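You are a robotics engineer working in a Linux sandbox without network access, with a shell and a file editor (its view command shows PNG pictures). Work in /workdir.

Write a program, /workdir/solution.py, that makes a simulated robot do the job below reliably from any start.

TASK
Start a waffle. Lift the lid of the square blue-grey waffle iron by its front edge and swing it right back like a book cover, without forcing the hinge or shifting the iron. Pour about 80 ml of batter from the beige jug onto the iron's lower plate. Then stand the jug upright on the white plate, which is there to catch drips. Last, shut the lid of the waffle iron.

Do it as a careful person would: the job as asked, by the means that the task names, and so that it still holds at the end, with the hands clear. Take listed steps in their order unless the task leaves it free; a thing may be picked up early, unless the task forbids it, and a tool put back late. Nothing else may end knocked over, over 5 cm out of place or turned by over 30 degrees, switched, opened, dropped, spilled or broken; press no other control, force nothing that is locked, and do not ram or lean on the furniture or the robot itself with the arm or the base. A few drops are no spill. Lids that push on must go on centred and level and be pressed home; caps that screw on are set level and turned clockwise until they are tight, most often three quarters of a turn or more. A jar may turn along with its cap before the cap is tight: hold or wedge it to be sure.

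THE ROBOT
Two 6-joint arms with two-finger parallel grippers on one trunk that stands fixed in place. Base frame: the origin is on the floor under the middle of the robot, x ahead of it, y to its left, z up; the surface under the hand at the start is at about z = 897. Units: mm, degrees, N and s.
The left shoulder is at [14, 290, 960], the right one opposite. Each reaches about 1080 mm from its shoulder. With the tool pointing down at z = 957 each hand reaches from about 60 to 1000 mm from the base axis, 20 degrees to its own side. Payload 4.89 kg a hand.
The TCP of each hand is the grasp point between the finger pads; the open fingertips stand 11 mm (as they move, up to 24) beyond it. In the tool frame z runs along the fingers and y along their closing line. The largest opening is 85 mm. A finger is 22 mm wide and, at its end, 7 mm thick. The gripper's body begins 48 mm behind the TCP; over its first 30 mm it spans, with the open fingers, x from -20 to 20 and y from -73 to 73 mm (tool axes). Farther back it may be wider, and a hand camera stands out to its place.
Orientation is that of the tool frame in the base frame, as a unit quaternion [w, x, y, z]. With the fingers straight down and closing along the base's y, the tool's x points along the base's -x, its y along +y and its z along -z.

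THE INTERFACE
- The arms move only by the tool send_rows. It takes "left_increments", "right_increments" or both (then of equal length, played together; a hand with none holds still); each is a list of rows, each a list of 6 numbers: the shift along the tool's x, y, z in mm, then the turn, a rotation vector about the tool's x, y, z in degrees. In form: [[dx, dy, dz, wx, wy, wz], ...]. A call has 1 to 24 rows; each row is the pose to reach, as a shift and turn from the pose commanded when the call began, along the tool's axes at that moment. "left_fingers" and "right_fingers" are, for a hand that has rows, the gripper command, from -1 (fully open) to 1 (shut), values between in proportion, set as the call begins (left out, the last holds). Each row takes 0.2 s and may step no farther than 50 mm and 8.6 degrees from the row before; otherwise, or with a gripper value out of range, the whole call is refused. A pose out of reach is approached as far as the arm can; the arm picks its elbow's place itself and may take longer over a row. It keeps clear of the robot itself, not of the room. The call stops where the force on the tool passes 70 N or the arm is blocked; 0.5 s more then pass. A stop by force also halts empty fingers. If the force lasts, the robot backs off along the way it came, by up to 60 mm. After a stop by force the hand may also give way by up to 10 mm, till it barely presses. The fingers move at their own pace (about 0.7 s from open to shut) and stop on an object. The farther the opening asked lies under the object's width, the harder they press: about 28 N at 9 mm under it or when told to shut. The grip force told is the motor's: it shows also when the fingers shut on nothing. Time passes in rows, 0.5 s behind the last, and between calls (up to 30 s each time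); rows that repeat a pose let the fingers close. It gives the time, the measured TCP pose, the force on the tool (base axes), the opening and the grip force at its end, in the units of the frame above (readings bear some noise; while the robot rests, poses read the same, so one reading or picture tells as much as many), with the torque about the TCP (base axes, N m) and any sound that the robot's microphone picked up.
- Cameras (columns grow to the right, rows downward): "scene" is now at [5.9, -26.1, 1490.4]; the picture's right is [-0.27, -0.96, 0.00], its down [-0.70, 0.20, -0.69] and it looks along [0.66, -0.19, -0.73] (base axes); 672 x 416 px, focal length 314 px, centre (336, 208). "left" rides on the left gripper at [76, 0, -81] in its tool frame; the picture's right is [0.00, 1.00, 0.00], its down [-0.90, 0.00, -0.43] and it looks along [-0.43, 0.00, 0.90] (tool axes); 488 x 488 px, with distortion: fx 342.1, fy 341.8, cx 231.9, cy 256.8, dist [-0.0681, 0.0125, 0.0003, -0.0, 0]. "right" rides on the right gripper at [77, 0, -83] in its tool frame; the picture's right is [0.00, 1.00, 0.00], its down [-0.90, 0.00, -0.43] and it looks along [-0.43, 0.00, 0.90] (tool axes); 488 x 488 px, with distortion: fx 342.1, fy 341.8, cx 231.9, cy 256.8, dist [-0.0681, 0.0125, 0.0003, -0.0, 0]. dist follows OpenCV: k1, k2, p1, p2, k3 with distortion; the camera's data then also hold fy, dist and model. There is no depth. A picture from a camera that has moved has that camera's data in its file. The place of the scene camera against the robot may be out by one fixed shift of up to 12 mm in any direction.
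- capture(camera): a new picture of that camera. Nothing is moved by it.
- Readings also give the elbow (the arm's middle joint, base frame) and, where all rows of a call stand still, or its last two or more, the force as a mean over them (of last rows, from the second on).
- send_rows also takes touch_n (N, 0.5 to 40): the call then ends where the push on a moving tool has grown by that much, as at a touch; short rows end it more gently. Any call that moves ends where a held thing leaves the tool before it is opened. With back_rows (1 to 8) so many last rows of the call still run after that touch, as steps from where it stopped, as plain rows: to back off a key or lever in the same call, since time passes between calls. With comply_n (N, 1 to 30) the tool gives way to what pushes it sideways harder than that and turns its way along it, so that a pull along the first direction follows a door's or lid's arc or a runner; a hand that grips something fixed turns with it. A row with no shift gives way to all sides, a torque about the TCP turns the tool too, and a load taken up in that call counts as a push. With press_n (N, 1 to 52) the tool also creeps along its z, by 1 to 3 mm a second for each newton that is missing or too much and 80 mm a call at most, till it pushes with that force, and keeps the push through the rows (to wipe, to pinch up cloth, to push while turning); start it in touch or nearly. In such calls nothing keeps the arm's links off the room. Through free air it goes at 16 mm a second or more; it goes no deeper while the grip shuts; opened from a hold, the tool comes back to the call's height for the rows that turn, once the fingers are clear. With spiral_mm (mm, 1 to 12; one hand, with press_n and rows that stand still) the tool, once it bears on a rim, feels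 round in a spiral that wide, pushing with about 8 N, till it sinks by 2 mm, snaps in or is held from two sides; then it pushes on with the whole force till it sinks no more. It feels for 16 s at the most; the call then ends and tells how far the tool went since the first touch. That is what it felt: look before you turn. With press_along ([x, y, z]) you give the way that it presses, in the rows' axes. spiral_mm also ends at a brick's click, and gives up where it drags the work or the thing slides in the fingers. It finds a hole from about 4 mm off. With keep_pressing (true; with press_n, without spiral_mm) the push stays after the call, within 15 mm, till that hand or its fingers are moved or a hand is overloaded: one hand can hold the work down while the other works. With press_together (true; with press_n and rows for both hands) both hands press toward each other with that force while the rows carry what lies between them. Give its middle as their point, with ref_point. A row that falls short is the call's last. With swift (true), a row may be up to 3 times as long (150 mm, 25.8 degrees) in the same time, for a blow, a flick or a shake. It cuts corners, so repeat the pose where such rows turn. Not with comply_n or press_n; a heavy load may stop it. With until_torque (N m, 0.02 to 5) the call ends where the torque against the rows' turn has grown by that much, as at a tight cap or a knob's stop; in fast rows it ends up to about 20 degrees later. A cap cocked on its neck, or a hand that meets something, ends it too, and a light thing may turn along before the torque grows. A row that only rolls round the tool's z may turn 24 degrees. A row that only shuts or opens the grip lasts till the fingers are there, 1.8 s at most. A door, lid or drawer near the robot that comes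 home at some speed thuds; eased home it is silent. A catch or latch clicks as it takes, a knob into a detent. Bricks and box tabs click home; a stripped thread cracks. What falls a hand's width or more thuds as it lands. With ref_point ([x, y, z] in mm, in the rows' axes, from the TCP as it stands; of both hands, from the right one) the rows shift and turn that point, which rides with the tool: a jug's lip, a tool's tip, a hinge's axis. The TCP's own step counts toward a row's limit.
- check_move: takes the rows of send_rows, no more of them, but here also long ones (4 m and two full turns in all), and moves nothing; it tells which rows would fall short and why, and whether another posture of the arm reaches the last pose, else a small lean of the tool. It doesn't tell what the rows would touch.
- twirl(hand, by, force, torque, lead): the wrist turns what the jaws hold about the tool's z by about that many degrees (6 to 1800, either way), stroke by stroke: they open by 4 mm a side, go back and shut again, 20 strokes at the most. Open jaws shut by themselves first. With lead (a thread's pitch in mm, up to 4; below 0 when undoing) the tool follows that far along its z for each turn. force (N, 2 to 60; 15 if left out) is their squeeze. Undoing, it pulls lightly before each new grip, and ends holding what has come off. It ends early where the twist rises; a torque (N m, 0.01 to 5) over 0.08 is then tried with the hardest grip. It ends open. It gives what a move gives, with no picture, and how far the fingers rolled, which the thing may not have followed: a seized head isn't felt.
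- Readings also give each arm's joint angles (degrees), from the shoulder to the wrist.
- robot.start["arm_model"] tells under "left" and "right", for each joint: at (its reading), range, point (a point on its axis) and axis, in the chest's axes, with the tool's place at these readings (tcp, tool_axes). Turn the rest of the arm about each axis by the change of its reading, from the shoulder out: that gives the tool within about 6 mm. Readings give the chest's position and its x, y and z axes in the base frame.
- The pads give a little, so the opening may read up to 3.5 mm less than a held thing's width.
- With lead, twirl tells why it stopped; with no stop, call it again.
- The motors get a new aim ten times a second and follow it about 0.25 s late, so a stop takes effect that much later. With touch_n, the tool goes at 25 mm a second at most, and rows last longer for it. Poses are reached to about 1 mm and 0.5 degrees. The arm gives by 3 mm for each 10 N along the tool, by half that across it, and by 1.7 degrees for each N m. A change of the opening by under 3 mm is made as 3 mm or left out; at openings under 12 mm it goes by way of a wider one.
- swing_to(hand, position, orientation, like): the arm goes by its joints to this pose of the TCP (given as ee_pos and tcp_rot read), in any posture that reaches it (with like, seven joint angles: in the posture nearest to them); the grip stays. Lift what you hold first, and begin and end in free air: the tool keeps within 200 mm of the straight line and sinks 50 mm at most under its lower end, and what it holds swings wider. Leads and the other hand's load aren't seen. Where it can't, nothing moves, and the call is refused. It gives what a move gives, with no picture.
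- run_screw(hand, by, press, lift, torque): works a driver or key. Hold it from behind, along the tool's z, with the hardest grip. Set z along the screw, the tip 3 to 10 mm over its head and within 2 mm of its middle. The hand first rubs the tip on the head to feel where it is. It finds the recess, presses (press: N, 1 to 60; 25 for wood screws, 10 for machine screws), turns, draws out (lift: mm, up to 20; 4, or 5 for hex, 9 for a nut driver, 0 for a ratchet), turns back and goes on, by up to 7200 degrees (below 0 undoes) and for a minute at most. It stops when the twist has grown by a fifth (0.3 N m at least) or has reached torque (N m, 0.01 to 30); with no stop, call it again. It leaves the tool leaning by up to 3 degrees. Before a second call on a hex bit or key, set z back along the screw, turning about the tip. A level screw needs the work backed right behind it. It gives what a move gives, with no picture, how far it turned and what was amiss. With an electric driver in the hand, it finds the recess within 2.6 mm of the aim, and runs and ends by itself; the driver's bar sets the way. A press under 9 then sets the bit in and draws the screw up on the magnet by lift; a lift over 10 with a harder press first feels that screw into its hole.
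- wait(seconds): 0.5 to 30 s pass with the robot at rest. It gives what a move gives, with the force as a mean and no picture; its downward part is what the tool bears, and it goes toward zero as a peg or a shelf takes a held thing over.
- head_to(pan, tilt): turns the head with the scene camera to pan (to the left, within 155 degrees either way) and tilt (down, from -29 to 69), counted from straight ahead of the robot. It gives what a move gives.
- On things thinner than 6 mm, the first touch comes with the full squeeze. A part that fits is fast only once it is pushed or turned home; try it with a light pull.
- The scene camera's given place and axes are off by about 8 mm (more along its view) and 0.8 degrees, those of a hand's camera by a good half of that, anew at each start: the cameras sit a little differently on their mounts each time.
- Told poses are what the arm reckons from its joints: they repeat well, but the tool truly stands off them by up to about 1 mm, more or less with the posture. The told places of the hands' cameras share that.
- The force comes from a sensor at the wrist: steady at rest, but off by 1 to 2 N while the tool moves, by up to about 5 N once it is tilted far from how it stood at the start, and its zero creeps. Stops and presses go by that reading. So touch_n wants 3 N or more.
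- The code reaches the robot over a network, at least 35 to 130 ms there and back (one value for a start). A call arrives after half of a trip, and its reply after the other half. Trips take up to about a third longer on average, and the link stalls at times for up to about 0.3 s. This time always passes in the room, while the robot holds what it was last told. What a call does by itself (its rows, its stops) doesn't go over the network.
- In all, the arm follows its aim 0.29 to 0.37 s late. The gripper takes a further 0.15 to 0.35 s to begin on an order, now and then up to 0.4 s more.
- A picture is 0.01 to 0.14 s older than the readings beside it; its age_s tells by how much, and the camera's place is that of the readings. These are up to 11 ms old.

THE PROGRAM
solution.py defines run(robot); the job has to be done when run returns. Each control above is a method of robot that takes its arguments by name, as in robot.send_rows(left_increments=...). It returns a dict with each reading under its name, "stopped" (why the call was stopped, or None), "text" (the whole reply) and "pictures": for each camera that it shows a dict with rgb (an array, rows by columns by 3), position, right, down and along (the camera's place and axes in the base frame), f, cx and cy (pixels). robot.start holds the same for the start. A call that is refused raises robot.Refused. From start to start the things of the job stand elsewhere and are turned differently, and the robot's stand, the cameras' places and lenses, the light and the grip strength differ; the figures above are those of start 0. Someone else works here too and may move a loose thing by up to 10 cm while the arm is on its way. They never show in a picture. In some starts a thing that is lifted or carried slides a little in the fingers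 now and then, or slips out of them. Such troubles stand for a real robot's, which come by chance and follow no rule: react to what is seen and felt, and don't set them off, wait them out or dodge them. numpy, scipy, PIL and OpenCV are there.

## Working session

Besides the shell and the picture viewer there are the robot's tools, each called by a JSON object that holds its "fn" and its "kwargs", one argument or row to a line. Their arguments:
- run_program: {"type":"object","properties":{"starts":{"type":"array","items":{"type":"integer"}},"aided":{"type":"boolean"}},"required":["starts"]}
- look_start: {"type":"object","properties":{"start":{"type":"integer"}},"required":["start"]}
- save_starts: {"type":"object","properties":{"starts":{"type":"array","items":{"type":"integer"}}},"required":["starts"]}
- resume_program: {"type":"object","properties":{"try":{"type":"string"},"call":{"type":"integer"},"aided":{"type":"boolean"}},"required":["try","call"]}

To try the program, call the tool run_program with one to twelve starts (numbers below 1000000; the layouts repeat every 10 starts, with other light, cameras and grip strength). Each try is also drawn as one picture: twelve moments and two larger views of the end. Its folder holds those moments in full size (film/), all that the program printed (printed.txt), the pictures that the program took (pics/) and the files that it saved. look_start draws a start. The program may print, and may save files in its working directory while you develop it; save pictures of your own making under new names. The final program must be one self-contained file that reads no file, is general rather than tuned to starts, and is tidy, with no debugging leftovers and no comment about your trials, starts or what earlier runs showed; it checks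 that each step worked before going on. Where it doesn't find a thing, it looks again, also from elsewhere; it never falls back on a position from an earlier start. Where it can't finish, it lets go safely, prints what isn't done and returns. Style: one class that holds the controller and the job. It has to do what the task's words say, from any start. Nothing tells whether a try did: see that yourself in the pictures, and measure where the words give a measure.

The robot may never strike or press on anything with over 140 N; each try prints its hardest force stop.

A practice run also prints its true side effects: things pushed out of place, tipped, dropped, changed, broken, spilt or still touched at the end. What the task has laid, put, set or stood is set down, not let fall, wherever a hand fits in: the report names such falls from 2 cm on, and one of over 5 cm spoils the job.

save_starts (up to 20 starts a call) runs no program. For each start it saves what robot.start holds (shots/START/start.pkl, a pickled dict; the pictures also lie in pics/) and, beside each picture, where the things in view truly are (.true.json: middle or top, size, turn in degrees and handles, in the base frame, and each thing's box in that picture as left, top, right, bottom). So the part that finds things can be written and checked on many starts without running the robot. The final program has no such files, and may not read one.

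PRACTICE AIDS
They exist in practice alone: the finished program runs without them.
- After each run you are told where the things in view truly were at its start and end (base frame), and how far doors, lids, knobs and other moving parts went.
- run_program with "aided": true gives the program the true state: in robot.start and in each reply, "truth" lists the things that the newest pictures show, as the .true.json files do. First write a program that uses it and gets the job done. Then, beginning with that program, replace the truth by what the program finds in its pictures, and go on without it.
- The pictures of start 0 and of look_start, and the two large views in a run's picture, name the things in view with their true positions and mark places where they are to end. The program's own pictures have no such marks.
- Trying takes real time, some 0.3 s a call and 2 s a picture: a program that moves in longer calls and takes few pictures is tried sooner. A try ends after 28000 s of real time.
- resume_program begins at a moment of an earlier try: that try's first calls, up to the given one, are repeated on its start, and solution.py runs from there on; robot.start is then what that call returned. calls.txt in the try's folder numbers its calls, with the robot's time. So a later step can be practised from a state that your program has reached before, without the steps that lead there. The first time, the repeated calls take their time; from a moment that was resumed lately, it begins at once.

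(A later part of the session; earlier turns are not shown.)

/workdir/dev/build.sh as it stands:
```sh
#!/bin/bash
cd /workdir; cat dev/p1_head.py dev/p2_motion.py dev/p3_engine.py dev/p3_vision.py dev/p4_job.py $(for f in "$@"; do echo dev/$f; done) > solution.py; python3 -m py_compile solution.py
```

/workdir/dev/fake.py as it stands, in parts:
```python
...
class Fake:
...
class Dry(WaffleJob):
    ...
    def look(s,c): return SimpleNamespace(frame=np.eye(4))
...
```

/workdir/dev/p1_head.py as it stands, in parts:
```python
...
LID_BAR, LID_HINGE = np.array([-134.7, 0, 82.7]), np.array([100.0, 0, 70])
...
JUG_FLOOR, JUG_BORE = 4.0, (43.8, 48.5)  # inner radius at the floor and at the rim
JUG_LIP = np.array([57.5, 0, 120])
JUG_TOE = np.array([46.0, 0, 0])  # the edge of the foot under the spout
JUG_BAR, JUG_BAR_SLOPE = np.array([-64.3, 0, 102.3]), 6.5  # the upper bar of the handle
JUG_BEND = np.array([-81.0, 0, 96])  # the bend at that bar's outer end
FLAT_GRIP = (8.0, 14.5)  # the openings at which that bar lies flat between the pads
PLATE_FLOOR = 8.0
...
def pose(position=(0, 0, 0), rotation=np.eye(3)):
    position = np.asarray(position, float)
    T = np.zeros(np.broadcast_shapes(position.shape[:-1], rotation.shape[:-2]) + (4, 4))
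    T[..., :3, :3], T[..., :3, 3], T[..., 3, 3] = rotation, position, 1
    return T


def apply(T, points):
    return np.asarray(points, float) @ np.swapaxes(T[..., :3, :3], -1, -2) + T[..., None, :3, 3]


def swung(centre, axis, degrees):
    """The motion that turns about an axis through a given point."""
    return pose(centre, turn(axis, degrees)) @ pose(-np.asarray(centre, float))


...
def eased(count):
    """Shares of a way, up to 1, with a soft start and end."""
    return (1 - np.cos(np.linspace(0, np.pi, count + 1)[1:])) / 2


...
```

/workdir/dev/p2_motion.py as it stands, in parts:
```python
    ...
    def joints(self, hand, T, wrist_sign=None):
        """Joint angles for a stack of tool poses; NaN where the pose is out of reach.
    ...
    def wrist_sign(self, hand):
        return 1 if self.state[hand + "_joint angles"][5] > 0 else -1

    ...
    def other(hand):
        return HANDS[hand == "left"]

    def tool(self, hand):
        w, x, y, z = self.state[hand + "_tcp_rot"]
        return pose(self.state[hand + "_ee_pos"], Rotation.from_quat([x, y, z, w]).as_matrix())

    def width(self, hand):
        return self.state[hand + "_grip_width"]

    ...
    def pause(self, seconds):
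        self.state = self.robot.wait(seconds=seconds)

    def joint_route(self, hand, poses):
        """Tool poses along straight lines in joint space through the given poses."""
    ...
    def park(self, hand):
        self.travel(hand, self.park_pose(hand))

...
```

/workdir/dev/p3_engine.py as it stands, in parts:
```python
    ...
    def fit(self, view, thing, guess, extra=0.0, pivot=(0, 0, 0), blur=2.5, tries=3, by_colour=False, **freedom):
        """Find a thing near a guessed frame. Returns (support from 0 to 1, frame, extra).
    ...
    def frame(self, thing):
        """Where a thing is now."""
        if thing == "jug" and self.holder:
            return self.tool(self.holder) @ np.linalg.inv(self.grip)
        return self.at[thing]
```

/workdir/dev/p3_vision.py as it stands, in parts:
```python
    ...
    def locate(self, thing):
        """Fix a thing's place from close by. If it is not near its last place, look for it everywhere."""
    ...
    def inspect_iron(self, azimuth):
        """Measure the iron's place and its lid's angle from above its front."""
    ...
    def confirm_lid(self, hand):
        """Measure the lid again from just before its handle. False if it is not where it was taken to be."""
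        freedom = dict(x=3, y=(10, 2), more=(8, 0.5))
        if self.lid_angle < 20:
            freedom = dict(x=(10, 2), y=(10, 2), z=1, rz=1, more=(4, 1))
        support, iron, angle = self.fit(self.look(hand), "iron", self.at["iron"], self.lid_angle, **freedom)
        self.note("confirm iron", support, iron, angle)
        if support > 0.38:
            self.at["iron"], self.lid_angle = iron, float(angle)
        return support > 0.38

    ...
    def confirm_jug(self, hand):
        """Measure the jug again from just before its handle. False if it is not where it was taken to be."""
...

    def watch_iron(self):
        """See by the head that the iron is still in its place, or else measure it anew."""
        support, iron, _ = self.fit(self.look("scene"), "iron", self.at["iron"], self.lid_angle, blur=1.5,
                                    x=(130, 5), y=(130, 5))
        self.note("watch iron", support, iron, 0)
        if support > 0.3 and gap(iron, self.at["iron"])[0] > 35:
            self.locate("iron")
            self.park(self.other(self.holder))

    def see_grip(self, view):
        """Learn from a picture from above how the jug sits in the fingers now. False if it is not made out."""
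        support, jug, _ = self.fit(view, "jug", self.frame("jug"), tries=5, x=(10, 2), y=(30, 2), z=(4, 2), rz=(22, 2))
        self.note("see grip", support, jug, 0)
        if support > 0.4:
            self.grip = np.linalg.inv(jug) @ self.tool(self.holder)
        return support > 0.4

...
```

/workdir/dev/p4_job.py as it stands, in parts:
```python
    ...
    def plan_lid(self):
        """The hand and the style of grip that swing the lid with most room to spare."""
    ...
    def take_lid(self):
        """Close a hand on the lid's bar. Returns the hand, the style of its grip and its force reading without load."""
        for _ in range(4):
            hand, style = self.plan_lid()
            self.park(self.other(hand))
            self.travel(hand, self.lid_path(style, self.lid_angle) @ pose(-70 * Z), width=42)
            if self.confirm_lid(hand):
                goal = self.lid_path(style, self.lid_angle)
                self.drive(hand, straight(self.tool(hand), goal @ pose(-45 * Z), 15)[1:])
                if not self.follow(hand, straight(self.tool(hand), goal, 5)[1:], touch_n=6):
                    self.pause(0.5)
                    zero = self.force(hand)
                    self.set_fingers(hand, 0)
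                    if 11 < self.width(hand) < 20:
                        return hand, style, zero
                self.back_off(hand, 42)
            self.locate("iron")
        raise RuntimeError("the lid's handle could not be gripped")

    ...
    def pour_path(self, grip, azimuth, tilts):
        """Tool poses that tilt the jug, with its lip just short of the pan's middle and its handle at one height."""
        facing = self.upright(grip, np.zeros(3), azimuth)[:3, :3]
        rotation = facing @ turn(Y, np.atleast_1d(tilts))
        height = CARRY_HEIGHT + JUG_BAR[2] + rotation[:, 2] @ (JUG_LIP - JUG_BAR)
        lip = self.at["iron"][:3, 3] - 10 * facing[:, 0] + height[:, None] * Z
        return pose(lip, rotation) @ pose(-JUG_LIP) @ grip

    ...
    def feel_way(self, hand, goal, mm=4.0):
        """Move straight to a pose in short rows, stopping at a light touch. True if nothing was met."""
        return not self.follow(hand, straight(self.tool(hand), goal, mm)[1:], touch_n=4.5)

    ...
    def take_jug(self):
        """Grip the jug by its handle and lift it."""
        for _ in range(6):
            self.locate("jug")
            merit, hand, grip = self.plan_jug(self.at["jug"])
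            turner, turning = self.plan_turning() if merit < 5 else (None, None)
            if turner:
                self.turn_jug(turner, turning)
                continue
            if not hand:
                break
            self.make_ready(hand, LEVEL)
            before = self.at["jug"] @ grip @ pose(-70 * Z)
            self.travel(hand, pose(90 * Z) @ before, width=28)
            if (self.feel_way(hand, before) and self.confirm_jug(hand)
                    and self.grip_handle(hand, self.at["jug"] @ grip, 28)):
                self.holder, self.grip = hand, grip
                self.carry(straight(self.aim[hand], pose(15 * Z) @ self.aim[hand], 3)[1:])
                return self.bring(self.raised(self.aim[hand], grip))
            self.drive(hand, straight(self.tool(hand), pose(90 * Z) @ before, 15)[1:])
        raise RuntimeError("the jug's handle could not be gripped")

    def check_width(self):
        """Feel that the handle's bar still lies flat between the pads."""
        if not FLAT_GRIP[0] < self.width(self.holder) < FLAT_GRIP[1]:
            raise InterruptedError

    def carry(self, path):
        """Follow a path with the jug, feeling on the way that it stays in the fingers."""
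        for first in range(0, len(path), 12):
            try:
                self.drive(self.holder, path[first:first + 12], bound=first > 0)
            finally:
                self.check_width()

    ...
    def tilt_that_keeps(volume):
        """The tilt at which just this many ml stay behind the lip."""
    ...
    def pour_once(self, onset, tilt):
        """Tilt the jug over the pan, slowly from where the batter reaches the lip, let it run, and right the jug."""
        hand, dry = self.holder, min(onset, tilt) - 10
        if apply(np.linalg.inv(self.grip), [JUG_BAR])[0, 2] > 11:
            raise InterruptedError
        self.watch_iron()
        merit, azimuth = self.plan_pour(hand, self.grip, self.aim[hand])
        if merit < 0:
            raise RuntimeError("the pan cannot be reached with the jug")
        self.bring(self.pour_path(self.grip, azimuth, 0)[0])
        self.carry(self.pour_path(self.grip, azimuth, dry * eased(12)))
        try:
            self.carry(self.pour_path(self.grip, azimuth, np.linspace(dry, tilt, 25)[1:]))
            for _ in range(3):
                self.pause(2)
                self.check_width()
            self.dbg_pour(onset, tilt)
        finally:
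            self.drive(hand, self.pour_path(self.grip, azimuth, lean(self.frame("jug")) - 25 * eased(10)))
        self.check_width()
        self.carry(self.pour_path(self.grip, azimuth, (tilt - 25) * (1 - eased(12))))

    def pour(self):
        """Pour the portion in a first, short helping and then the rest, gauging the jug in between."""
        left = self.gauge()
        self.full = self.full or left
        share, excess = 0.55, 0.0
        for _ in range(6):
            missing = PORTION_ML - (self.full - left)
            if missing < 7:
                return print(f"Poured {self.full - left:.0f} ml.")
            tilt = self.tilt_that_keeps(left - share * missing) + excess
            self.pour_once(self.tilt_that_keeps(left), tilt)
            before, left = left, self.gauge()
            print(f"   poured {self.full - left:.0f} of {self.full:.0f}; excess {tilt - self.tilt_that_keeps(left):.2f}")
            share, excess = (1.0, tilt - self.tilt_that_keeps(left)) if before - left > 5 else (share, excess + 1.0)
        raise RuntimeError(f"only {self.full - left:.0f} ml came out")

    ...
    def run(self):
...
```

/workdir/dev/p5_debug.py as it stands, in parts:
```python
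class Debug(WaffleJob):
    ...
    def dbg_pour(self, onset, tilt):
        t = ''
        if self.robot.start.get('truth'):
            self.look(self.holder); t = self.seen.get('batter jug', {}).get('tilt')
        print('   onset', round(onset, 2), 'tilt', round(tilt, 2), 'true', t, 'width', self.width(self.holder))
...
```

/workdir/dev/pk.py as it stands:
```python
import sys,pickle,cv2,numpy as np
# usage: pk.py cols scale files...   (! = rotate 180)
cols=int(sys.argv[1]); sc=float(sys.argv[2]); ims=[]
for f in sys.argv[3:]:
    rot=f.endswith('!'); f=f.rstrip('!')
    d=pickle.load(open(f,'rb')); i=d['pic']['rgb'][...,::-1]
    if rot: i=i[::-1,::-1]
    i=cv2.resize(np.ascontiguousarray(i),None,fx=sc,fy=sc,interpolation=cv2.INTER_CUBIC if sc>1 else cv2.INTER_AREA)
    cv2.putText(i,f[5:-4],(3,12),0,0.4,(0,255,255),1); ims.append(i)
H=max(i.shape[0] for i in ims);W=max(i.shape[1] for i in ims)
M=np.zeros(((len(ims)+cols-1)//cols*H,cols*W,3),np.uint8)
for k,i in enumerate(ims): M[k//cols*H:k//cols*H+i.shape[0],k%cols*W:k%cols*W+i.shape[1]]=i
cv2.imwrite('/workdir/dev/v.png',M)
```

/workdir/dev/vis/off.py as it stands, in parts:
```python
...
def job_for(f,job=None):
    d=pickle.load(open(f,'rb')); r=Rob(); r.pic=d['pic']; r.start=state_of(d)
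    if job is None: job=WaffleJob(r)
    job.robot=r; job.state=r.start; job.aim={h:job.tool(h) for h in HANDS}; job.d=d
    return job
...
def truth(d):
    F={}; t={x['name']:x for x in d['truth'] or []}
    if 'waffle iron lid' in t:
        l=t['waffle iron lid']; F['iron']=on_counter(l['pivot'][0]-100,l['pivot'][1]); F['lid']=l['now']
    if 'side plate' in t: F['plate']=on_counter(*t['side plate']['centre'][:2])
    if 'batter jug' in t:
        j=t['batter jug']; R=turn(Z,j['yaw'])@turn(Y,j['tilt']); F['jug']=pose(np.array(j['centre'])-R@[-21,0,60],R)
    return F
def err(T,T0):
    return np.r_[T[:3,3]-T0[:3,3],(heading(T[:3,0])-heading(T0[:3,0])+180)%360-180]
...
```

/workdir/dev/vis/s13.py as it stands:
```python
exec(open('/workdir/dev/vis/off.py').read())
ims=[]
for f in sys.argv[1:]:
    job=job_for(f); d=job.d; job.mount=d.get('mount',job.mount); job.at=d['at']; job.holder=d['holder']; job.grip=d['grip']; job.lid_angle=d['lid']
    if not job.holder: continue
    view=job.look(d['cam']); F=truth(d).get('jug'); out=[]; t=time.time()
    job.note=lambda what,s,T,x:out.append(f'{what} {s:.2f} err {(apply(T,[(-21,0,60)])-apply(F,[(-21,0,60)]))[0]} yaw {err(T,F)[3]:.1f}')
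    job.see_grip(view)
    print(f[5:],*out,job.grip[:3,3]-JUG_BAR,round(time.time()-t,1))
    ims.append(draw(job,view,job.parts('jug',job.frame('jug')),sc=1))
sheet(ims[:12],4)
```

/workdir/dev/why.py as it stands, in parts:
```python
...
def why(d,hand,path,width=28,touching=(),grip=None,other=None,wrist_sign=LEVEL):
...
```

View /workdir/dev/v.png

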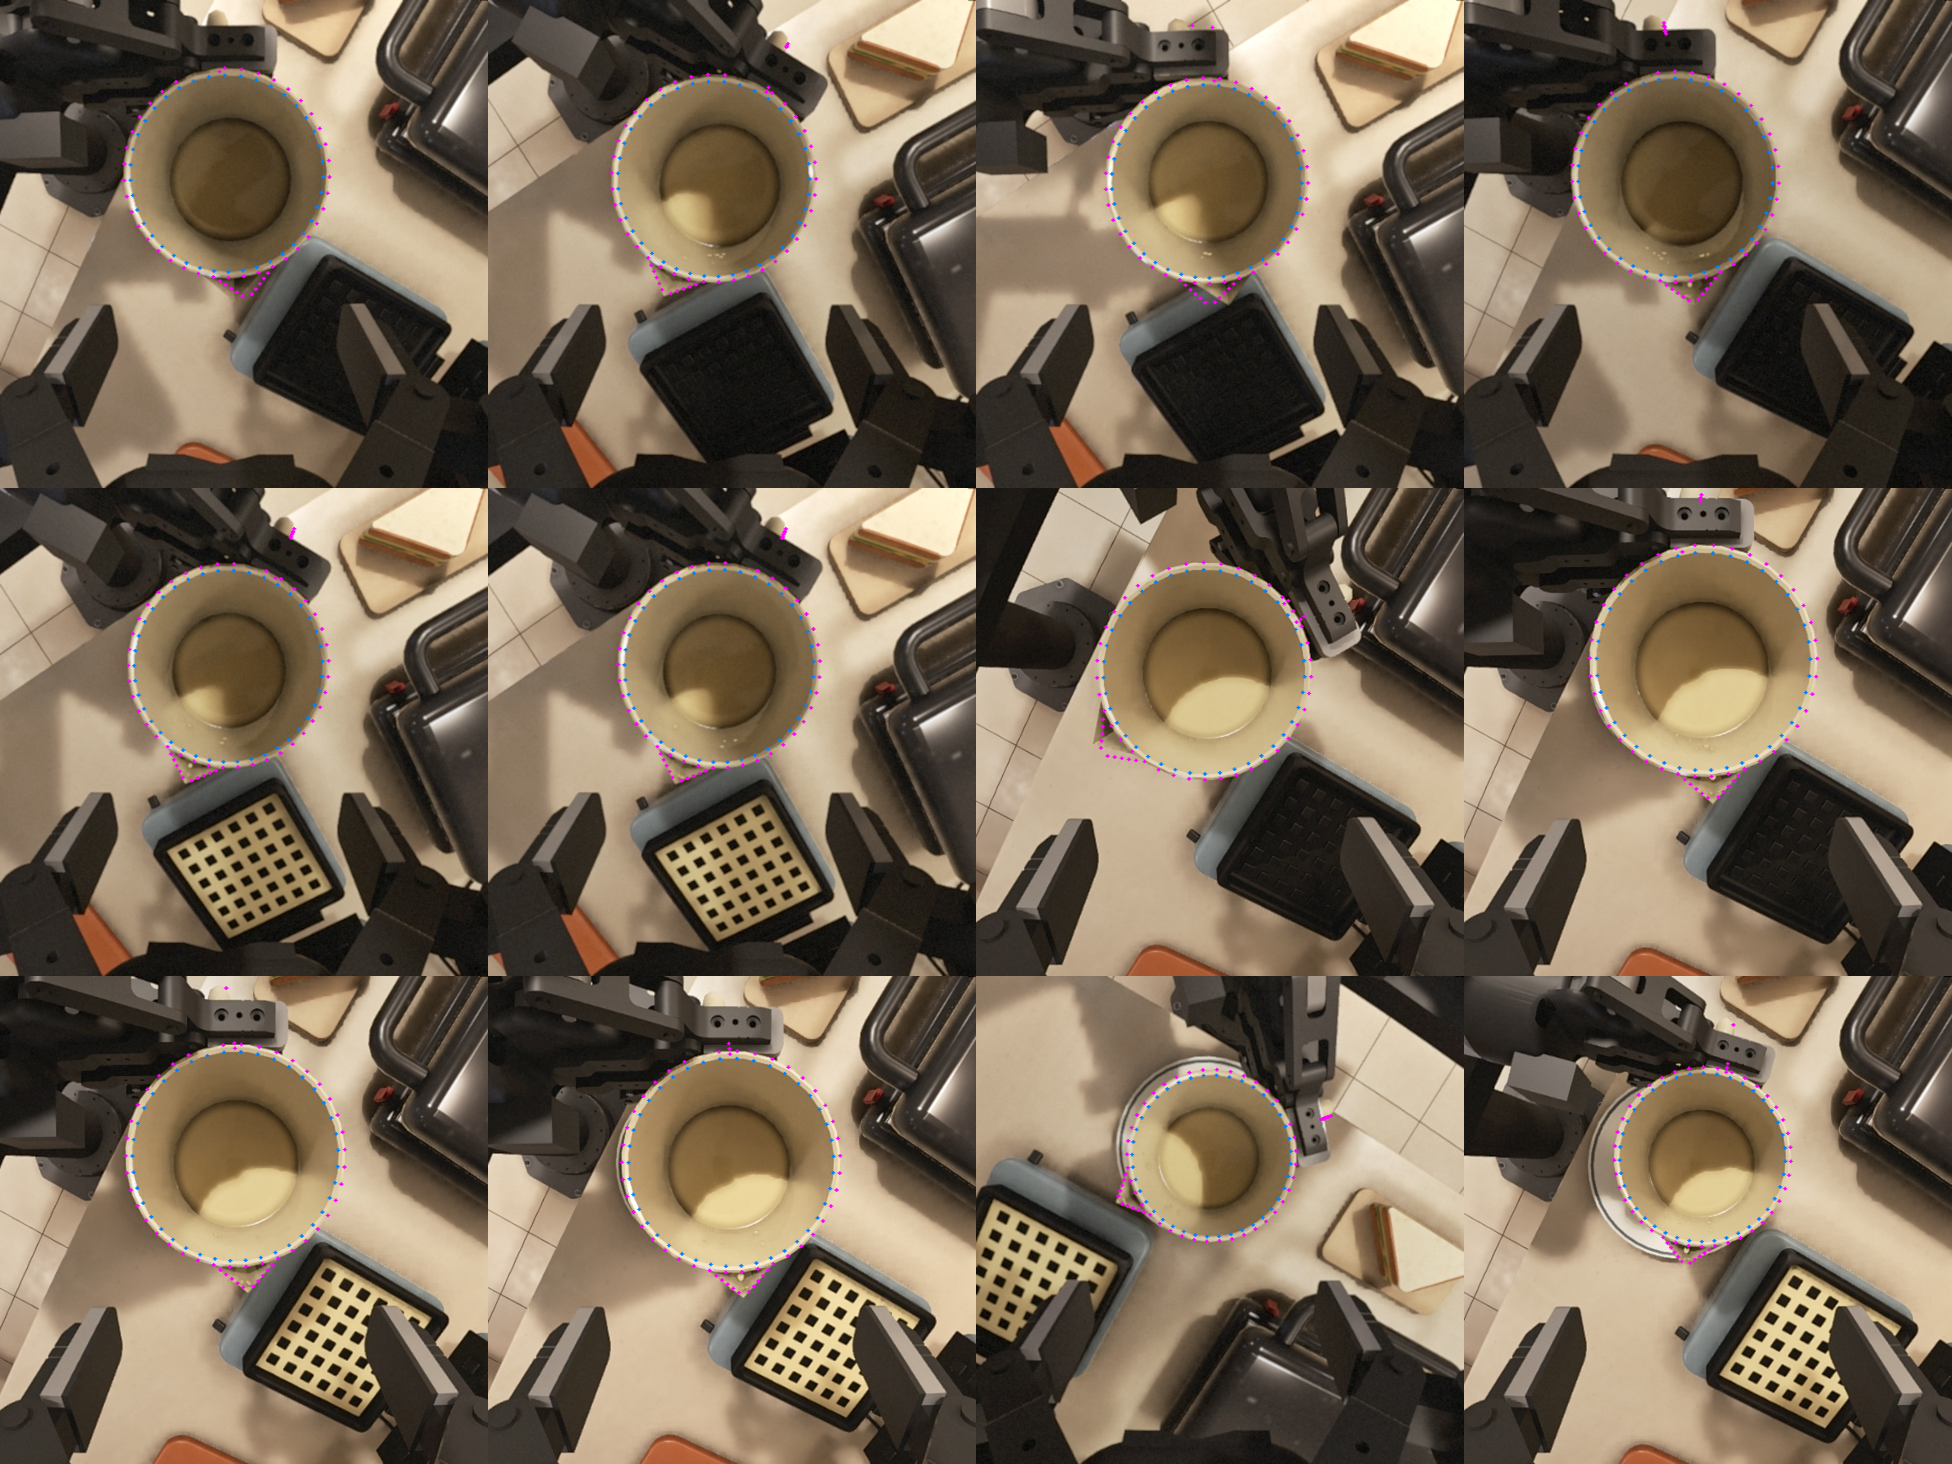

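```bash
cd /workdir; python3 - <<'E'
p='dev/p1_head.py'; s=open(p).read()
s=s.replace('JUG_LIP = np.array([57.5, 0, 120])','JUG_LIP = np.array([53.5, 0, 120])')
s=s.replace('''FLAT_GRIP = (8.0, 14.5)  # the openings at which that bar lies flat between the pads''','''FLAT_GRIP = (8.0, 14.5)  # the openings at which that bar lies between the pads
JUG_SAG = (11.7, 13.2, 14.5), (-1.5, 2.5, 4.5)  # openings, and how far the jug then tilts beyond its aim''')
open(p,'w').write(s)
p='dev/p3_vision.py'; s=open(p).read()
a=s.index('    def watch_iron'); b=s.index('    def see_grip')
s=s[:a]+s[b:]
s=s.replace('''        support, jug, _ = self.fit(view, "jug", self.frame("jug"), tries=5, x=(10, 2), y=(30, 2), z=(4, 2), rz=(22, 2))
''','''        support, jug, _ = self.fit(view, "body", self.frame("jug"), tries=5, x=(10, 2), y=(36, 2), z=(4, 2))
        _, jug, _ = self.fit(view, "handle", jug, blur=1.5, tries=9, rz=(20, 1))
''')
open(p,'w').write(s)
p='dev/p4_job.py'; s=open(p).read()
s=s.replace('''        if apply(np.linalg.inv(self.grip), [JUG_BAR])[0, 2] > 11:
            raise InterruptedError
        self.watch_iron()
''','''        if np.linalg.inv(self.grip)[2, 3] > 22:  # the jug has crept towards the fingertips
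            raise InterruptedError
''')
s=s.replace('''            self.carry(self.pour_path(self.grip, azimuth, np.linspace(dry, tilt, 25)[1:]))
            for _ in range(3):
                self.pause(2)
                self.check_width()
            self.dbg_pour(onset, tilt)
''','''            aim = dry
            for share in (0.4, 0.7, 1, 1, 1, 1):
                last, aim = aim, dry + share * (tilt - dry) - np.interp(self.width(hand), *JUG_SAG)
                self.carry(self.pour_path(self.grip, azimuth, np.linspace(last, aim, 9)[1:]))
            self.dbg_pour(onset, tilt)
''')
s=s.replace("self.carry(self.pour_path(self.grip, azimuth, (tilt - 25) * (1 - eased(12))))","self.carry(self.pour_path(self.grip, azimuth, (aim - 25) * (1 - eased(12))))")
s=s.replace('''        self.full = self.full or left
        share, excess = 0.55, 0.0
''','''        self.full = self.full or left
        self.inspect_iron(0)
        self.park(self.other(self.holder))
        share, excess = 0.55, 0.0
''')
s=s.replace('''            share, excess = (1.0, tilt - self.tilt_that_keeps(left)) if before - left > 5 else (share, excess + 1.0)
''','''            share = 1.0 if before - left > 5 else share
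            excess += np.clip(tilt - self.tilt_that_keeps(left) - excess, -3, 1.5)
''')
s=s.replace('''        for _ in range(4):
            hand, style = self.plan_lid()''','''        for attempt in range(4):
            hand, style = self.plan_lid()''').replace("            if self.confirm_lid(hand):\n                goal","            if self.confirm_lid(hand) or attempt > 0:\n                goal")
s=s.replace('''        for _ in range(6):
            self.locate("jug")''','''        for attempt in range(7):
            self.locate("jug")''').replace("self.feel_way(hand, before) and self.confirm_jug(hand)\n","self.feel_way(hand, before) and (self.confirm_jug(hand) or attempt > 2)\n")
open(p,'w').write(s)
E
python3 dev/vis/s13.py runs/019_start*/*read_level.pkl runs/019_start*/*inspect_plate.pkl runs/018_start*/*read_level.pkl runs/018_start*/*inspect_plate.pkl; python3 dev/pk.py 3 1 runs/019_start0/3[45]_confirm_lid.pkl runs/019_start3/2[67]_confirm_lid.pkl runs/019_start3/04*.pkl runs/019_start3/06*.pkl
```

```text
019_start0/09_read_level.pkl see grip 0.58 err [-1.9   1.32 -0.15] yaw 0.4 [ 2.84  4.78 -0.3 ] 0.4
019_start0/13_read_level.pkl see grip 0.62 err [-3.57 -0.18 -0.82] yaw 0.0 [ 3.1   8.16 -0.62] 0.4
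019_start0/18_read_level.pkl see grip 0.58 err [ 0.17 -0.28 -1.22] yaw 0.1 [-0.04 -0.92  1.91] 0.3
019_start0/22_read_level.pkl see grip 0.62 err [-0.82  1.1  -0.95] yaw 0.5 [ 3.18  5.47 -0.14] 0.3
019_start0/26_read_level.pkl see grip 0.65 err [-1.59  0.91 -0.06] yaw 0.7 [ 3.1   6.39 -0.71] 0.3
019_start0/30_read_level.pkl see grip 0.64 err [-0.83  1.01  0.09] yaw 0.6 [ 3.2   6.08 -0.32] 0.3
019_start3/10_read_level.pkl see grip 0.75 err [-1.56 -2.02 -1.19] yaw 0.5 [-2.5  -0.5   2.72] 0.4
019_start3/14_read_level.pkl see grip 0.77 err [-1.58 -0.21  0.23] yaw 0.1 [ 1.43  3.47 -0.88] 0.4
019_start3/18_read_level.pkl see grip 0.79 err [-1.71  0.33  0.59] yaw -0.2 [ 1.89  7.09 -0.82] 0.4
019_start3/22_read_level.pkl see grip 0.77 err [-1.65 -0.05  0.54] yaw 0.3 [ 1.97  7.64 -1.23] 0.4
019_start0/31_inspect_plate.pkl see grip 0.77 err [-0.85  0.82  0.11] yaw 0.5 [ 2.87  5.46 -0.56] 0.3
019_start3/23_inspect_plate.pkl see grip 0.79 err [-0.98 -0.22  0.65] yaw 0.1 [ 1.57  6.89 -0.66] 0.3
018_start0/10_read_level.pkl see grip 0.58 err [-0.18 -0.1  -1.53] yaw 0.3 [-0.75  0.85  2.18] 0.3
018_start0/17_read_level.pkl see grip 0.60 err [-0.38  0.48 -0.41] yaw 0.3 [0.03 0.54 0.83] 0.3
018_start0/26_read_level.pkl see grip 0.58 err [-0.95  0.52 -0.63] yaw 0.1 [-0.02 -0.52  0.97] 0.3
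018_start0/31_read_level.pkl see grip 0.60 err [-3.82  1.66  0.29] yaw 0.5 [ 2.89  1.59 -1.92] 0.3
018_start0/38_read_level.pkl see grip 0.57 err [ 0.22 -0.18 -0.7 ] yaw 0.2 [-0.73 -1.3   1.56] 0.3
018_start0/44_read_level.pkl see grip 0.62 err [-0.52  5.55  0.23] yaw -15.2 [  4.4  -17.72  -2.71] 0.3
018_start0/50_read_level.pkl see grip 0.61 err [-1.78 -0.21 -0.8 ] yaw -0.1 [ 2.76  3.42 -0.18] 0.3
018_start0/63_read_level.pkl see grip 0.57 err [-2.56 -0.35  0.34] yaw -0.0 [ 2.72  4.66 -2.  ] 0.4
018_start0/71_read_level.pkl see grip 0.57 err [-2.82  0.46 -0.05] yaw -0.4 [ 2.66  0.64 -2.18] 0.4
018_start1/11_read_level.pkl see grip 0.76 err [-0.81 -1.06 -1.3 ] yaw 0.6 [-1.17 -0.91  1.13] 0.3
018_start1/18_read_level.pkl see grip 0.76 err [ 0.21 -0.72 -0.63] yaw -0.2 [-1.15 -0.9  -0.04] 0.4
018_start1/25_read_level.pkl see grip 0.79 err [ 0.4   0.31 -0.46] yaw 0.4 [-0.7  -1.07 -0.69] 0.3
018_start1/32_read_level.pkl see grip 0.77 err [ 0.58 -0.69 -0.32] yaw 0.7 [-0.75 -1.09  0.11] 0.3
018_start1/39_read_level.pkl see grip 0.76 err [ 0.58 -0.35 -0.76] yaw 0.7 [-0.76 -1.09 -0.32] 0.3
018_start3/10_read_level.pkl see grip 0.76 err [-0.92  0.59  0.47] yaw -0.8 [-1.98 -0.92 -0.72] 0.3
018_start7/11_read_level.pkl see grip 0.80 err [ 1.19  0.79 -1.31] yaw 0.3 [-1.94  2.14  2.3 ] 0.3
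018_start7/17_read_level.pkl see grip 0.78 err [ 0.54  0.35 -1.23] yaw 0.5 [-1.86  2.35  0.86] 0.3
018_start7/23_read_level.pkl see grip 0.80 err [ 0.57  0.11 -0.05] yaw 0.6 [-2.01  2.65  0.13] 0.3
018_start7/29_read_level.pkl see grip 0.82 err [ 0.19  0.01 -0.56] yaw 0.5 [-1.62  2.27  0.03] 0.3
018_start1/44_inspect_plate.pkl see grip 0.80 err [ 0.7   0.76 -1.05] yaw 0.6 [-0.56 -1.42  0.1 ] 0.3
018_start1/46_inspect_plate.pkl see grip 0.76 err [-0.02  0.13 -0.42] yaw 0.5 [-1.44 -1.16 -0.63] 0.3
018_start7/33_inspect_plate.pkl see grip 0.71 err [ 0.67  0.3  -0.49] yaw 0.5 [-2.24  2.31  0.12] 0.4
```

View /workdir/dev/v.png

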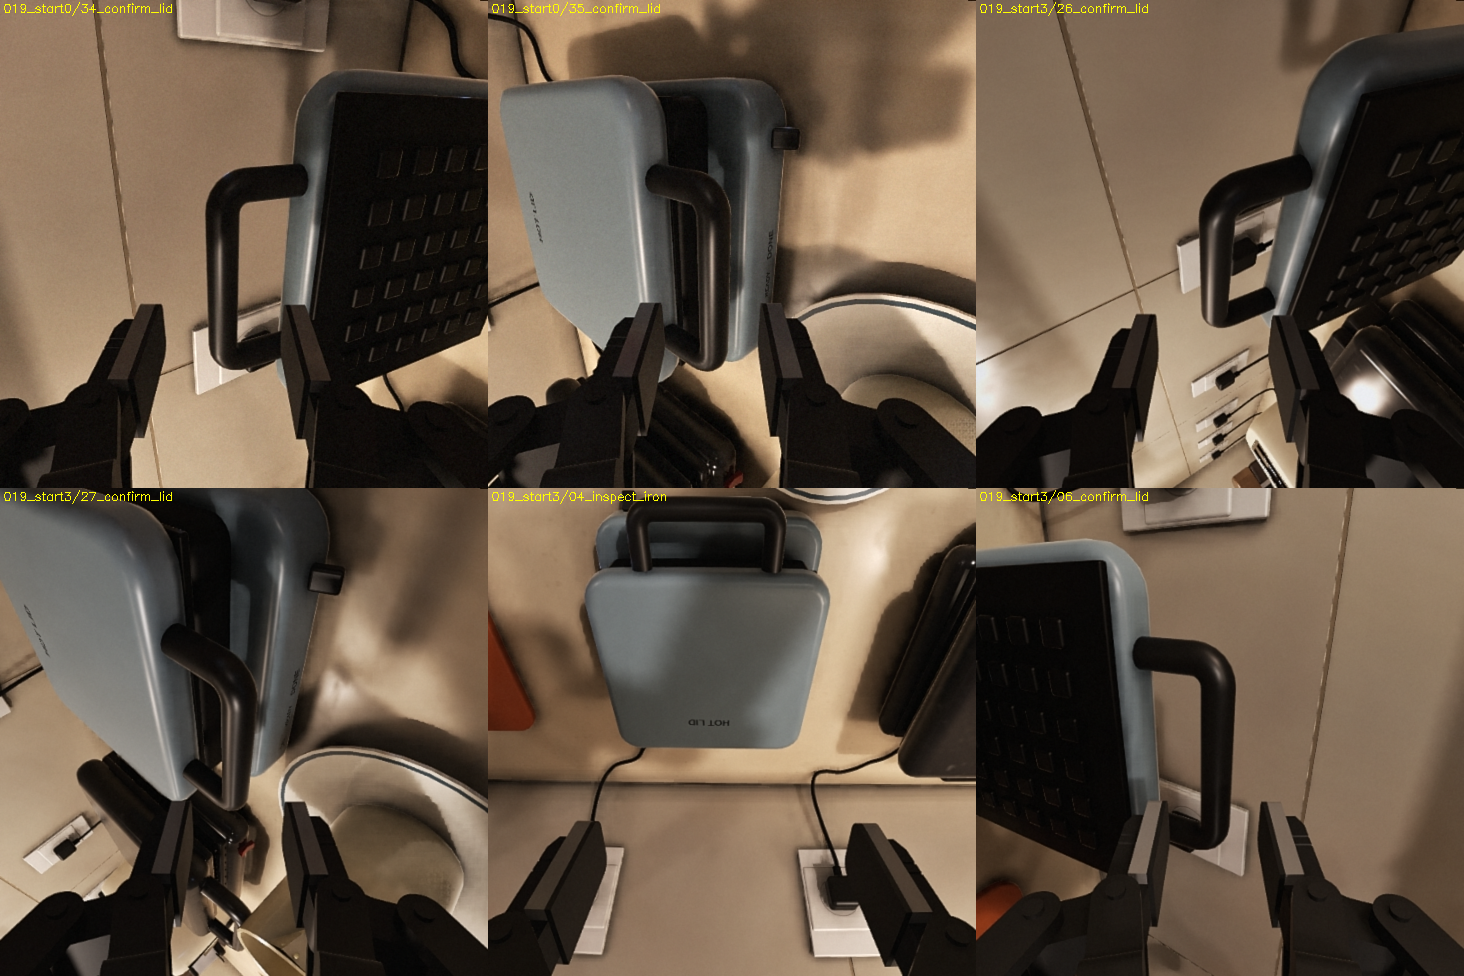

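```bash
cd /workdir; sed -i 's/freedom = dict(x=3, y=(10, 2), more=(8, 0.5))/freedom = dict(x=3, y=(10, 2), z=(3, 1.5), more=(8, 0.5))/' dev/p3_vision.py; cat > dev/vis/s14.py <<'E'
exec(open('/workdir/dev/vis/off.py').read())
for f in sys.argv[1:]:
    job=job_for(f); d=job.d; job.mount=d.get('mount',job.mount); job.at=d['at']; job.holder=None; job.lid_angle=d['lid']
    view=job.look(d['cam']); F=truth(d); job.look=lambda c:view
    if 'iron' not in F: continue
    bar=lambda T,a:apply(T@swung(LID_HINGE,Y,a),[LID_BAR])[0]
    job.note=lambda what,s,T,x:print(f[5:],f'{s:.2f} err {err(T,F["iron"])} angle {x:.1f}/{F["lid"]} bar {bar(T,x)-bar(F["iron"],F["lid"])}')
    job.confirm_lid(d['cam'])
E
python3 dev/vis/s14.py runs/01[89]*/*confirm_lid.pkl; (python3 dev/fake.py 20 45 & python3 dev/fake.py 45 70; wait) 2>&1 | sort -n | grep -E "FAIL|Error|Trace" | cut -c1-330; cat dev/why2.py
```

```text
018_start0/05_confirm_lid.pkl 0.53 err [-0.42  1.17 -0.2   0.45] angle -0.3/-0.0 bar [-0.47  0.11 -1.34]
018_start0/06_confirm_lid.pkl 0.81 err [-1.3  -0.93 -0.59  0.45] angle 97.8/97.3 bar [ 0.77  0.21 -0.98]
018_start1/06_confirm_lid.pkl 0.60 err [-0.72  0.47 -0.15  0.14] angle -0.2/-0.0 bar [-0.78  0.15 -1.18]
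018_start1/07_confirm_lid.pkl 0.81 err [-1.36 -0.6   0.18  0.14] angle 97.9/97.7 bar [-0.45 -0.26  0.  ]
018_start1/50_confirm_lid.pkl 0.80 err [-0.92 -0.01  0.83  0.14] angle 98.2/97.9 bar [0.28 0.34 0.59]
018_start1/51_confirm_lid.pkl 0.60 err [-0.4   0.83 -0.38  0.07] angle 0.0/-0.0 bar [-0.4   0.67 -0.22]
018_start3/05_confirm_lid.pkl 0.60 err [ 0.48 -0.31  0.22 -0.08] angle -0.1/-0.0 bar [ 0.46 -0.13 -0.16]
018_start3/06_confirm_lid.pkl 0.77 err [-0.82  0.14  1.59 -0.08] angle 96.0/95.8 bar [-0.13 -0.04  1.48]
018_start7/05_confirm_lid.pkl 0.58 err [-0.44  1.49  0.39  0.21] angle -0.2/-0.0 bar [-0.48  0.98 -0.44]
018_start7/06_confirm_lid.pkl 0.78 err [0.2  0.21 0.64 0.21] angle 97.8/97.9 bar [-0.27  0.75  0.73]
018_start7/37_confirm_lid.pkl 0.84 err [-1.71 -0.41  0.13  0.21] angle 99.0/98.3 bar [ 1.09  0.15 -0.45]
018_start7/38_confirm_lid.pkl 0.48 err [ 0.4   0.95 -0.91  0.48] angle 0.1/-0.0 bar [ 0.44 -0.17 -0.37]
019_start0/05_confirm_lid.pkl 0.52 err [-0.31  1.22 -0.35  0.43] angle -0.3/-0.0 bar [-0.37  0.21 -1.59]
019_start0/06_confirm_lid.pkl 0.80 err [-0.64 -0.61 -0.57  0.43] angle 98.6/98.2 bar [ 0.92  0.49 -0.89]
019_start0/34_confirm_lid.pkl 0.78 err [-0.72 -0.63  1.09  0.31] angle 98.7/98.6 bar [-0.49  0.18  1.04]
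019_start0/35_confirm_lid.pkl 0.54 err [-1.   -0.01  0.63  0.33] angle 0.3/-0.0 bar [-0.94 -0.8   1.72]
019_start3/05_confirm_lid.pkl 0.60 err [ 0.51 -0.94  0.12 -0.2 ] angle -0.1/-0.0 bar [ 0.5  -0.46 -0.19]
019_start3/06_confirm_lid.pkl 0.80 err [-0.43  0.12  1.84 -0.2 ] angle 97.1/97.1 bar [-0.27 -0.39  1.81]
019_start3/26_confirm_lid.pkl 0.67 err [-0.41  1.    1.17  0.05] angle 98.1/97.5 bar [1.92 1.14 0.72]
019_start3/27_confirm_lid.pkl 0.54 err [ 0.38 -1.19  0.73 -0.02] angle 0.0/-0.0 bar [ 0.39 -1.15  0.94]
20 [-246. -224.] -33 [-259.   97.] lid l (35, 0, 1, 0) | TURN l 30 | jug 34 r 90 az 27 | gauge 0 30 | gauge 0 30 | gauge 0 30 | FAIL Stopped, as no free way for the right arm. Not done: stand the jug on the plate; shut the lid. | FAIL Not done: taking the hands away (no free way for the right arm). 92 256 2.0
40 [-198. -171.] 69 [-218.   47.] lid l (35, 0, 1, 0) | jug 34 r -90 az -21 | gauge 0 0 | gauge 0 0 | gauge 0 0 | FAIL Stopped, as no free way for the right arm. Not done: stand the jug on the plate; shut the lid. | FAIL Not done: taking the hands away (no free way for the right arm). 81 224 2.0
47 [-197. -157.] 168 [-242.   51.] lid l (35, 0, 1, 0) | TURN r 45 | jug 34 r -90 az 33 | gauge 0 30 | gauge 0 0 | gauge 0 0 | FAIL Stopped, as the lid's handle cannot be reached. Not done: shut the lid. 95 281 2.1
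64 [-231. -202.] 166 [-230.   45.] lid l (35, 0, 1, 0) | TURN r 45 | jug 28 r -90 az 31 | gauge 0 30 | gauge 0 0 | gauge 0 0 | FAIL Stopped, as the lid's handle cannot be reached. Not done: shut the lid. 96 274 2.5
import sys,traceback
exec(open('/workdir/dev/why.py').read().split("if __name__=='__main__':\n  for")[0])
np.set_printoptions(precision=1,suppress=True,linewidth=200)
class D2(Dry):
    def travel(s,hand,goal,width=None):
        try: Dry.travel(s,hand,goal,width)
        except RuntimeError:
            print([f.name for f in traceback.extract_stack()][2:-1])
            a=s.tool(hand); sg=s.wrist_sign(hand)
            print(hand,sg,'from',a[:3,3],a[:3,2],s.joints(hand,a[None]),why(s,hand,a,85,wrist_sign=sg,other=s.aim[s.other(hand)]))
            print('to',goal[:3,3],goal[:3,2],s.joints(hand,goal[None]),why(s,hand,goal,85,wrist_sign=sg,other=s.aim[s.other(hand)]))
            p=s.joint_route(hand,[a,goal]); print([why(s,hand,T,85,wrist_sign=sg,other=s.aim[s.other(hand)])[0] for T in p])
            raise
for n in map(int,sys.argv[1:]):
    d=D2(Fake(n)); d.log=[]
    try: d.run()
    except RuntimeError as e: print(e)
```

```bash
cd /workdir; cat dev/why.py; cat > dev/why3.py <<'E'
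import sys,traceback,builtins
exec(open('/workdir/dev/why.py').read().split("if __name__=='__main__':\n  for")[0])
np.set_printoptions(precision=1,suppress=True,linewidth=200)
class D2(Dry):
    def travel(s,hand,goal,width=None):
        try: Dry.travel(s,hand,goal,width)
        except RuntimeError:
            print([f.name for f in traceback.extract_stack()][2:-1])
            a=s.tool(hand); sg=s.wrist_sign(hand); w=s.width(hand)
            print(hand,sg,'from',a[:3,3],a[:3,2],s.joints(hand,a[None]),why(s,hand,a,w,wrist_sign=sg,other=s.aim[s.other(hand)]))
            print('to',goal[:3,3],goal[:3,2],s.joints(hand,goal[None]),why(s,hand,goal,w,wrist_sign=sg,other=s.aim[s.other(hand)]))
            for off in ((0,0,70),(0,0,150),(0,0,240)):
                p=s.joint_route(hand,[a,pose(off)@a,goal]); print(off,[why(s,hand,T,w,wrist_sign=sg,other=s.aim[s.other(hand)])[0] for T in p] if p is not None else None)
            raise SystemExit
for n in map(int,sys.argv[1:]):
    d=D2(Fake(n)); d.log=[]
    try: d.run()
    except SystemExit as e: print(e)
E
python3 dev/why3.py 20 40
```

```text
import sys
sys.argv=[sys.argv[0]]+sys.argv[1:]
exec(open('/workdir/dev/fake.py').read().split("if __name__")[0])
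def why(d,hand,path,width=28,touching=(),grip=None,other=None,wrist_sign=LEVEL):
    self=d
    path = np.reshape(path, (-1, 4, 4))
    q = self.joints(hand, path, wrist_sign); q[:, 4] = np.abs(q[:, 4])
    bad=~((q > JOINT_RANGE[:, 0]) & (q < JOINT_RANGE[:, 1]))
    if bad.any(): return 'joint %s %s'%(np.flatnonzero(bad.any(0)), q[bad].round())
    if np.any(np.abs(np.diff(q[:, 5])) > 170): return 'wrap'
    parts = self.bodies(hand, path, width, wrist_sign)
    if grip is not None: parts["jug"] = self.jug_spheres(path @ np.linalg.inv(grip))
    far_hand = self.other(hand)
    far_pose = (self.park_pose(far_hand) if other is None else other)[None]
    far_parts = list(self.bodies(far_hand, far_pose, 85).values())
    if self.holder == far_hand: far_parts.append(self.jug_spheres(far_pose @ np.linalg.inv(self.grip)))
    own_arm = parts["arm"][0][:, :-4], parts["arm"][1][:-4]
    trunk = (np.eye(4), (-200, -110, 0), (110, 110, 1700), 0)
    free = []
    for part, spheres in parts.items():
        for name, solids in self.solids().items():
            if name == "jug" and grip is not None or part in ("fingers", "jug") and name in touching: continue
            if part == "hand" and name in touching and name in ("jug", "lid"): continue
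            allowance = -15 if part == "arm" else 10 if part == "jug" else 0
            free += [(round(self.solid_distance(solid, *spheres) + allowance),part,name+str(i)) for i,solid in enumerate(solids)]
        free += [(round(self.sphere_distance(spheres, far) - 20),part,'far') for far in far_parts]
        free.append((round(self.solid_distance(trunk, *spheres)),part,'trunk'))
        if part != "arm": free.append((round(self.sphere_distance(spheres, own_arm) + 15),part,'own'))
    return sorted(free)[:2]
def setup(n):
    f=Fake(n); d=Dry(f); d.log=[]; d.at=dict(f.true); d.room=d.at['iron']; d.lid_angle=98
    for h in HANDS: d.aim[h]=d.park_pose(h)
    return d
if __name__=='__main__':
  for n in map(int,sys.argv[1:]):
    d=setup(n); print('==',n,d.at['iron'][:2,3],d.at['jug'][:2,3],heading(d.at['jug'][:3,0]))
    for slant,side,hand in product((0,20),(1,-1),HANDS):
        grip=d.handle_grip(side,slant); T=d.at['jug']@grip
        if abs(heading(T[:3,2]))>135: continue
        before, lifted = T @ pose(-70 * Z), pose(CARRY_HEIGHT * Z) @ T
        print(hand,side,slant,round(heading(T[:3,2])),'pick',why(d,hand,[pose(70 * Z) @ before, before, T, lifted],28,('jug',)))
        print('     pour',d.plan_pour(hand,grip,lifted),'place',d.plan_placing(hand,grip,lifted)[0])
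        if slant==0:
          for az in range(-80,81,20):
            tilting = d.pour_path(grip, az, np.linspace(0, 78, 7))
            print('        ',az,why(d,hand,d.carry_path(grip, lifted, tilting[0], 6),28,('iron',),grip),why(d,hand,tilting,28,('iron',),grip))
12 done: find the iron, the jug and the plate
60 done: open the lid
   poured 45 of 237; excess -0.07
   poured 77 of 237; excess 0.21
Poured 77 ml.
235 done: pour the batter
['place_jug', 'set_wrist', 'park']
right -1 from [364.7 142.  995.3] [0.7 0.7 0. ] [[ 52.2  15.2 119.3  44.5 -97.2 -96.5]] [(23, 'fingers', 'jug0'), (24, 'hand', 'trunk')]
to [ 545. -540. 1300.] [ 1.  -0.1  0. ] [[-52.7 -22.5 105.6  -6.9 -42.3   0. ]] [(39, 'arm', 'trunk'), (77, 'hand', 'own')]
(0, 0, 70) [(23, 'fingers', 'jug0'), (22, 'fingers', 'jug0'), (24, 'hand', 'trunk'), (20, 'fingers', 'jug0'), (27, 'fingers', 'jug0'), (36, 'fingers', 'jug0'), (49, 'fingers', 'jug0'), (69, 'fingers', 'jug0'), (93, 'fingers', 'jug0'), (103, 'hand', 'own'), (102, 'hand', 'own'), (101, 'hand', 'own'), (99, 'hand', 'own'), (78, 'fingers', 'neighbours0'), (48, 'fingers', 'neighbours0'), (16, 'fingers', 'neighbours0'), (3, 'fingers', 'neighbours0'), (0, 'fingers', 'neighbours0'), (-1, 'fingers', 'neighbours0'), (1, 'fingers', 'neighbours0'), (5, 'fingers', 'neighbours0'), (12, 'fingers', 'neighbours0'), (21, 'fingers', 'neighbours0'), (33, 'fingers', 'neighbours0'), (48, 'fingers', 'neighbours0'), (48, 'arm', 'trunk'), (39, 'arm', 'trunk')]
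(0, 0, 150) [(23, 'fingers', 'jug0'), (20, 'fingers', 'jug0'), (26, 'fingers', 'jug0'), (28, 'hand', 'trunk'), (26, 'hand', 'trunk'), (41, 'hand', 'trunk'), (63, 'hand', 'trunk'), (83, 'hand', 'trunk'), (101, 'hand', 'own'), (100, 'hand', 'own'), (99, 'hand', 'own'), (98, 'hand', 'own'), (97, 'hand', 'own'), (95, 'hand', 'own'), (94, 'hand', 'own'), (75, 'fingers', 'neighbours0'), (41, 'fingers', 'neighbours0'), (18, 'fingers', 'neighbours0'), (13, 'fingers', 'neighbours0'), (10, 'fingers', 'neighbours0'), (10, 'fingers', 'neighbours0'), (13, 'fingers', 'neighbours0'), (18, 'fingers', 'neighbours0'), (26, 'fingers', 'neighbours0'), (37, 'fingers', 'neighbours0'), (50, 'fingers', 'neighbours0'), (46, 'arm', 'trunk'), (39, 'arm', 'trunk')]
(0, 0, 240) [(23, 'fingers', 'jug0'), (17, 'fingers', 'jug0'), (21, 'fingers', 'jug0'), (36, 'hand', 'trunk'), (36, 'hand', 'trunk'), (34, 'hand', 'trunk'), (30, 'hand', 'trunk'), (26, 'hand', 'trunk'), (49, 'hand', 'trunk'), (70, 'hand', 'trunk'), (90, 'hand', 'trunk'), (94, 'hand', 'own'), (93, 'hand', 'own'), (92, 'hand', 'own'), (91, 'hand', 'own'), (90, 'hand', 'own'), (89, 'hand', 'own'), (88, 'hand', 'own'), (55, 'fingers', 'neighbours0'), (29, 'fingers', 'neighbours0'), (22, 'fingers', 'neighbours0'), (18, 'fingers', 'neighbours0'), (17, 'fingers', 'neighbours0'), (19, 'fingers', 'neighbours0'), (24, 'fingers', 'neighbours0'), (31, 'fingers', 'neighbours0'), (40, 'fingers', 'neighbours0'), (53, 'arm', 'trunk'), (46, 'arm', 'trunk'), (39, 'arm', 'trunk')]

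12 done: find the iron, the jug and the plate
60 done: open the lid
   poured 45 of 237; excess -0.07
   poured 77 of 237; excess 0.21
Poured 77 ml.
201 done: pour the batter
['place_jug', 'set_wrist', 'park']
right -1 from [438.7  21.7 995.3] [1.  0.3 0. ] [[  49.8   14.3  120.5   44.9 -124.8   96.5]] [(23, 'fingers', 'jug0'), (29, 'fingers', 'plate0')]
to [ 545. -540. 1300.] [ 1.  -0.1  0. ] [[-52.7 -22.5 105.6  -6.9 -42.3   0. ]] [(39, 'arm', 'trunk'), (77, 'hand', 'own')]
(0, 0, 70) [(23, 'fingers', 'jug0'), (21, 'fingers', 'jug0'), (29, 'fingers', 'jug0'), (42, 'fingers', 'jug1'), (48, 'fingers', 'jug1'), (65, 'fingers', 'jug1'), (85, 'fingers', 'jug1'), (110, 'hand', 'own'), (105, 'fingers', 'neighbours0'), (71, 'fingers', 'neighbours0'), (38, 'fingers', 'neighbours0'), (11, 'fingers', 'neighbours0'), (2, 'fingers', 'neighbours0'), (-3, 'fingers', 'neighbours0'), (-6, 'fingers', 'neighbours0'), (-5, 'fingers', 'neighbours0'), (-1, 'fingers', 'neighbours0'), (5, 'fingers', 'neighbours0'), (15, 'fingers', 'neighbours0'), (27, 'fingers', 'neighbours0'), (42, 'fingers', 'neighbours0'), (49, 'arm', 'trunk'), (39, 'arm', 'trunk')]
(0, 0, 150) [(23, 'fingers', 'jug0'), (17, 'fingers', 'jug0'), (23, 'fingers', 'jug0'), (35, 'hand', 'trunk'), (32, 'hand', 'trunk'), (50, 'hand', 'trunk'), (75, 'hand', 'trunk'), (98, 'hand', 'trunk'), (106, 'hand', 'own'), (105, 'hand', 'own'), (103, 'hand', 'own'), (70, 'fingers', 'neighbours0'), (38, 'fingers', 'neighbours0'), (19, 'fingers', 'neighbours0'), (11, 'fingers', 'neighbours0'), (7, 'fingers', 'neighbours0'), (6, 'fingers', 'neighbours0'), (8, 'fingers', 'neighbours0'), (13, 'fingers', 'neighbours0'), (21, 'fingers', 'neighbours0'), (31, 'fingers', 'neighbours0'), (45, 'fingers', 'neighbours0'), (48, 'arm', 'trunk'), (39, 'arm',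 'trunk')]
(0, 0, 240) [(23, 'fingers', 'jug0'), (13, 'fingers', 'jug0'), (16, 'fingers', 'jug0'), (43, 'hand', 'trunk'), (43, 'hand', 'trunk'), (40, 'hand', 'trunk'), (36, 'hand', 'trunk'), (32, 'hand', 'trunk'), (58, 'hand', 'trunk'), (82, 'hand', 'trunk'), (101, 'hand', 'own'), (99, 'hand', 'own'), (98, 'hand', 'own'), (88, 'fingers', 'neighbours0'), (55, 'fingers', 'neighbours0'), (30, 'fingers', 'neighbours0'), (22, 'fingers', 'neighbours0'), (16, 'fingers', 'neighbours0'), (14, 'fingers', 'neighbours0'), (15, 'fingers', 'neighbours0'), (18, 'fingers', 'neighbours0'), (25, 'fingers', 'neighbours0'), (35, 'fingers', 'neighbours0'), (48, 'fingers', 'neighbours0'), (47, 'arm', 'trunk'), (39, 'arm', 'trunk')]
```

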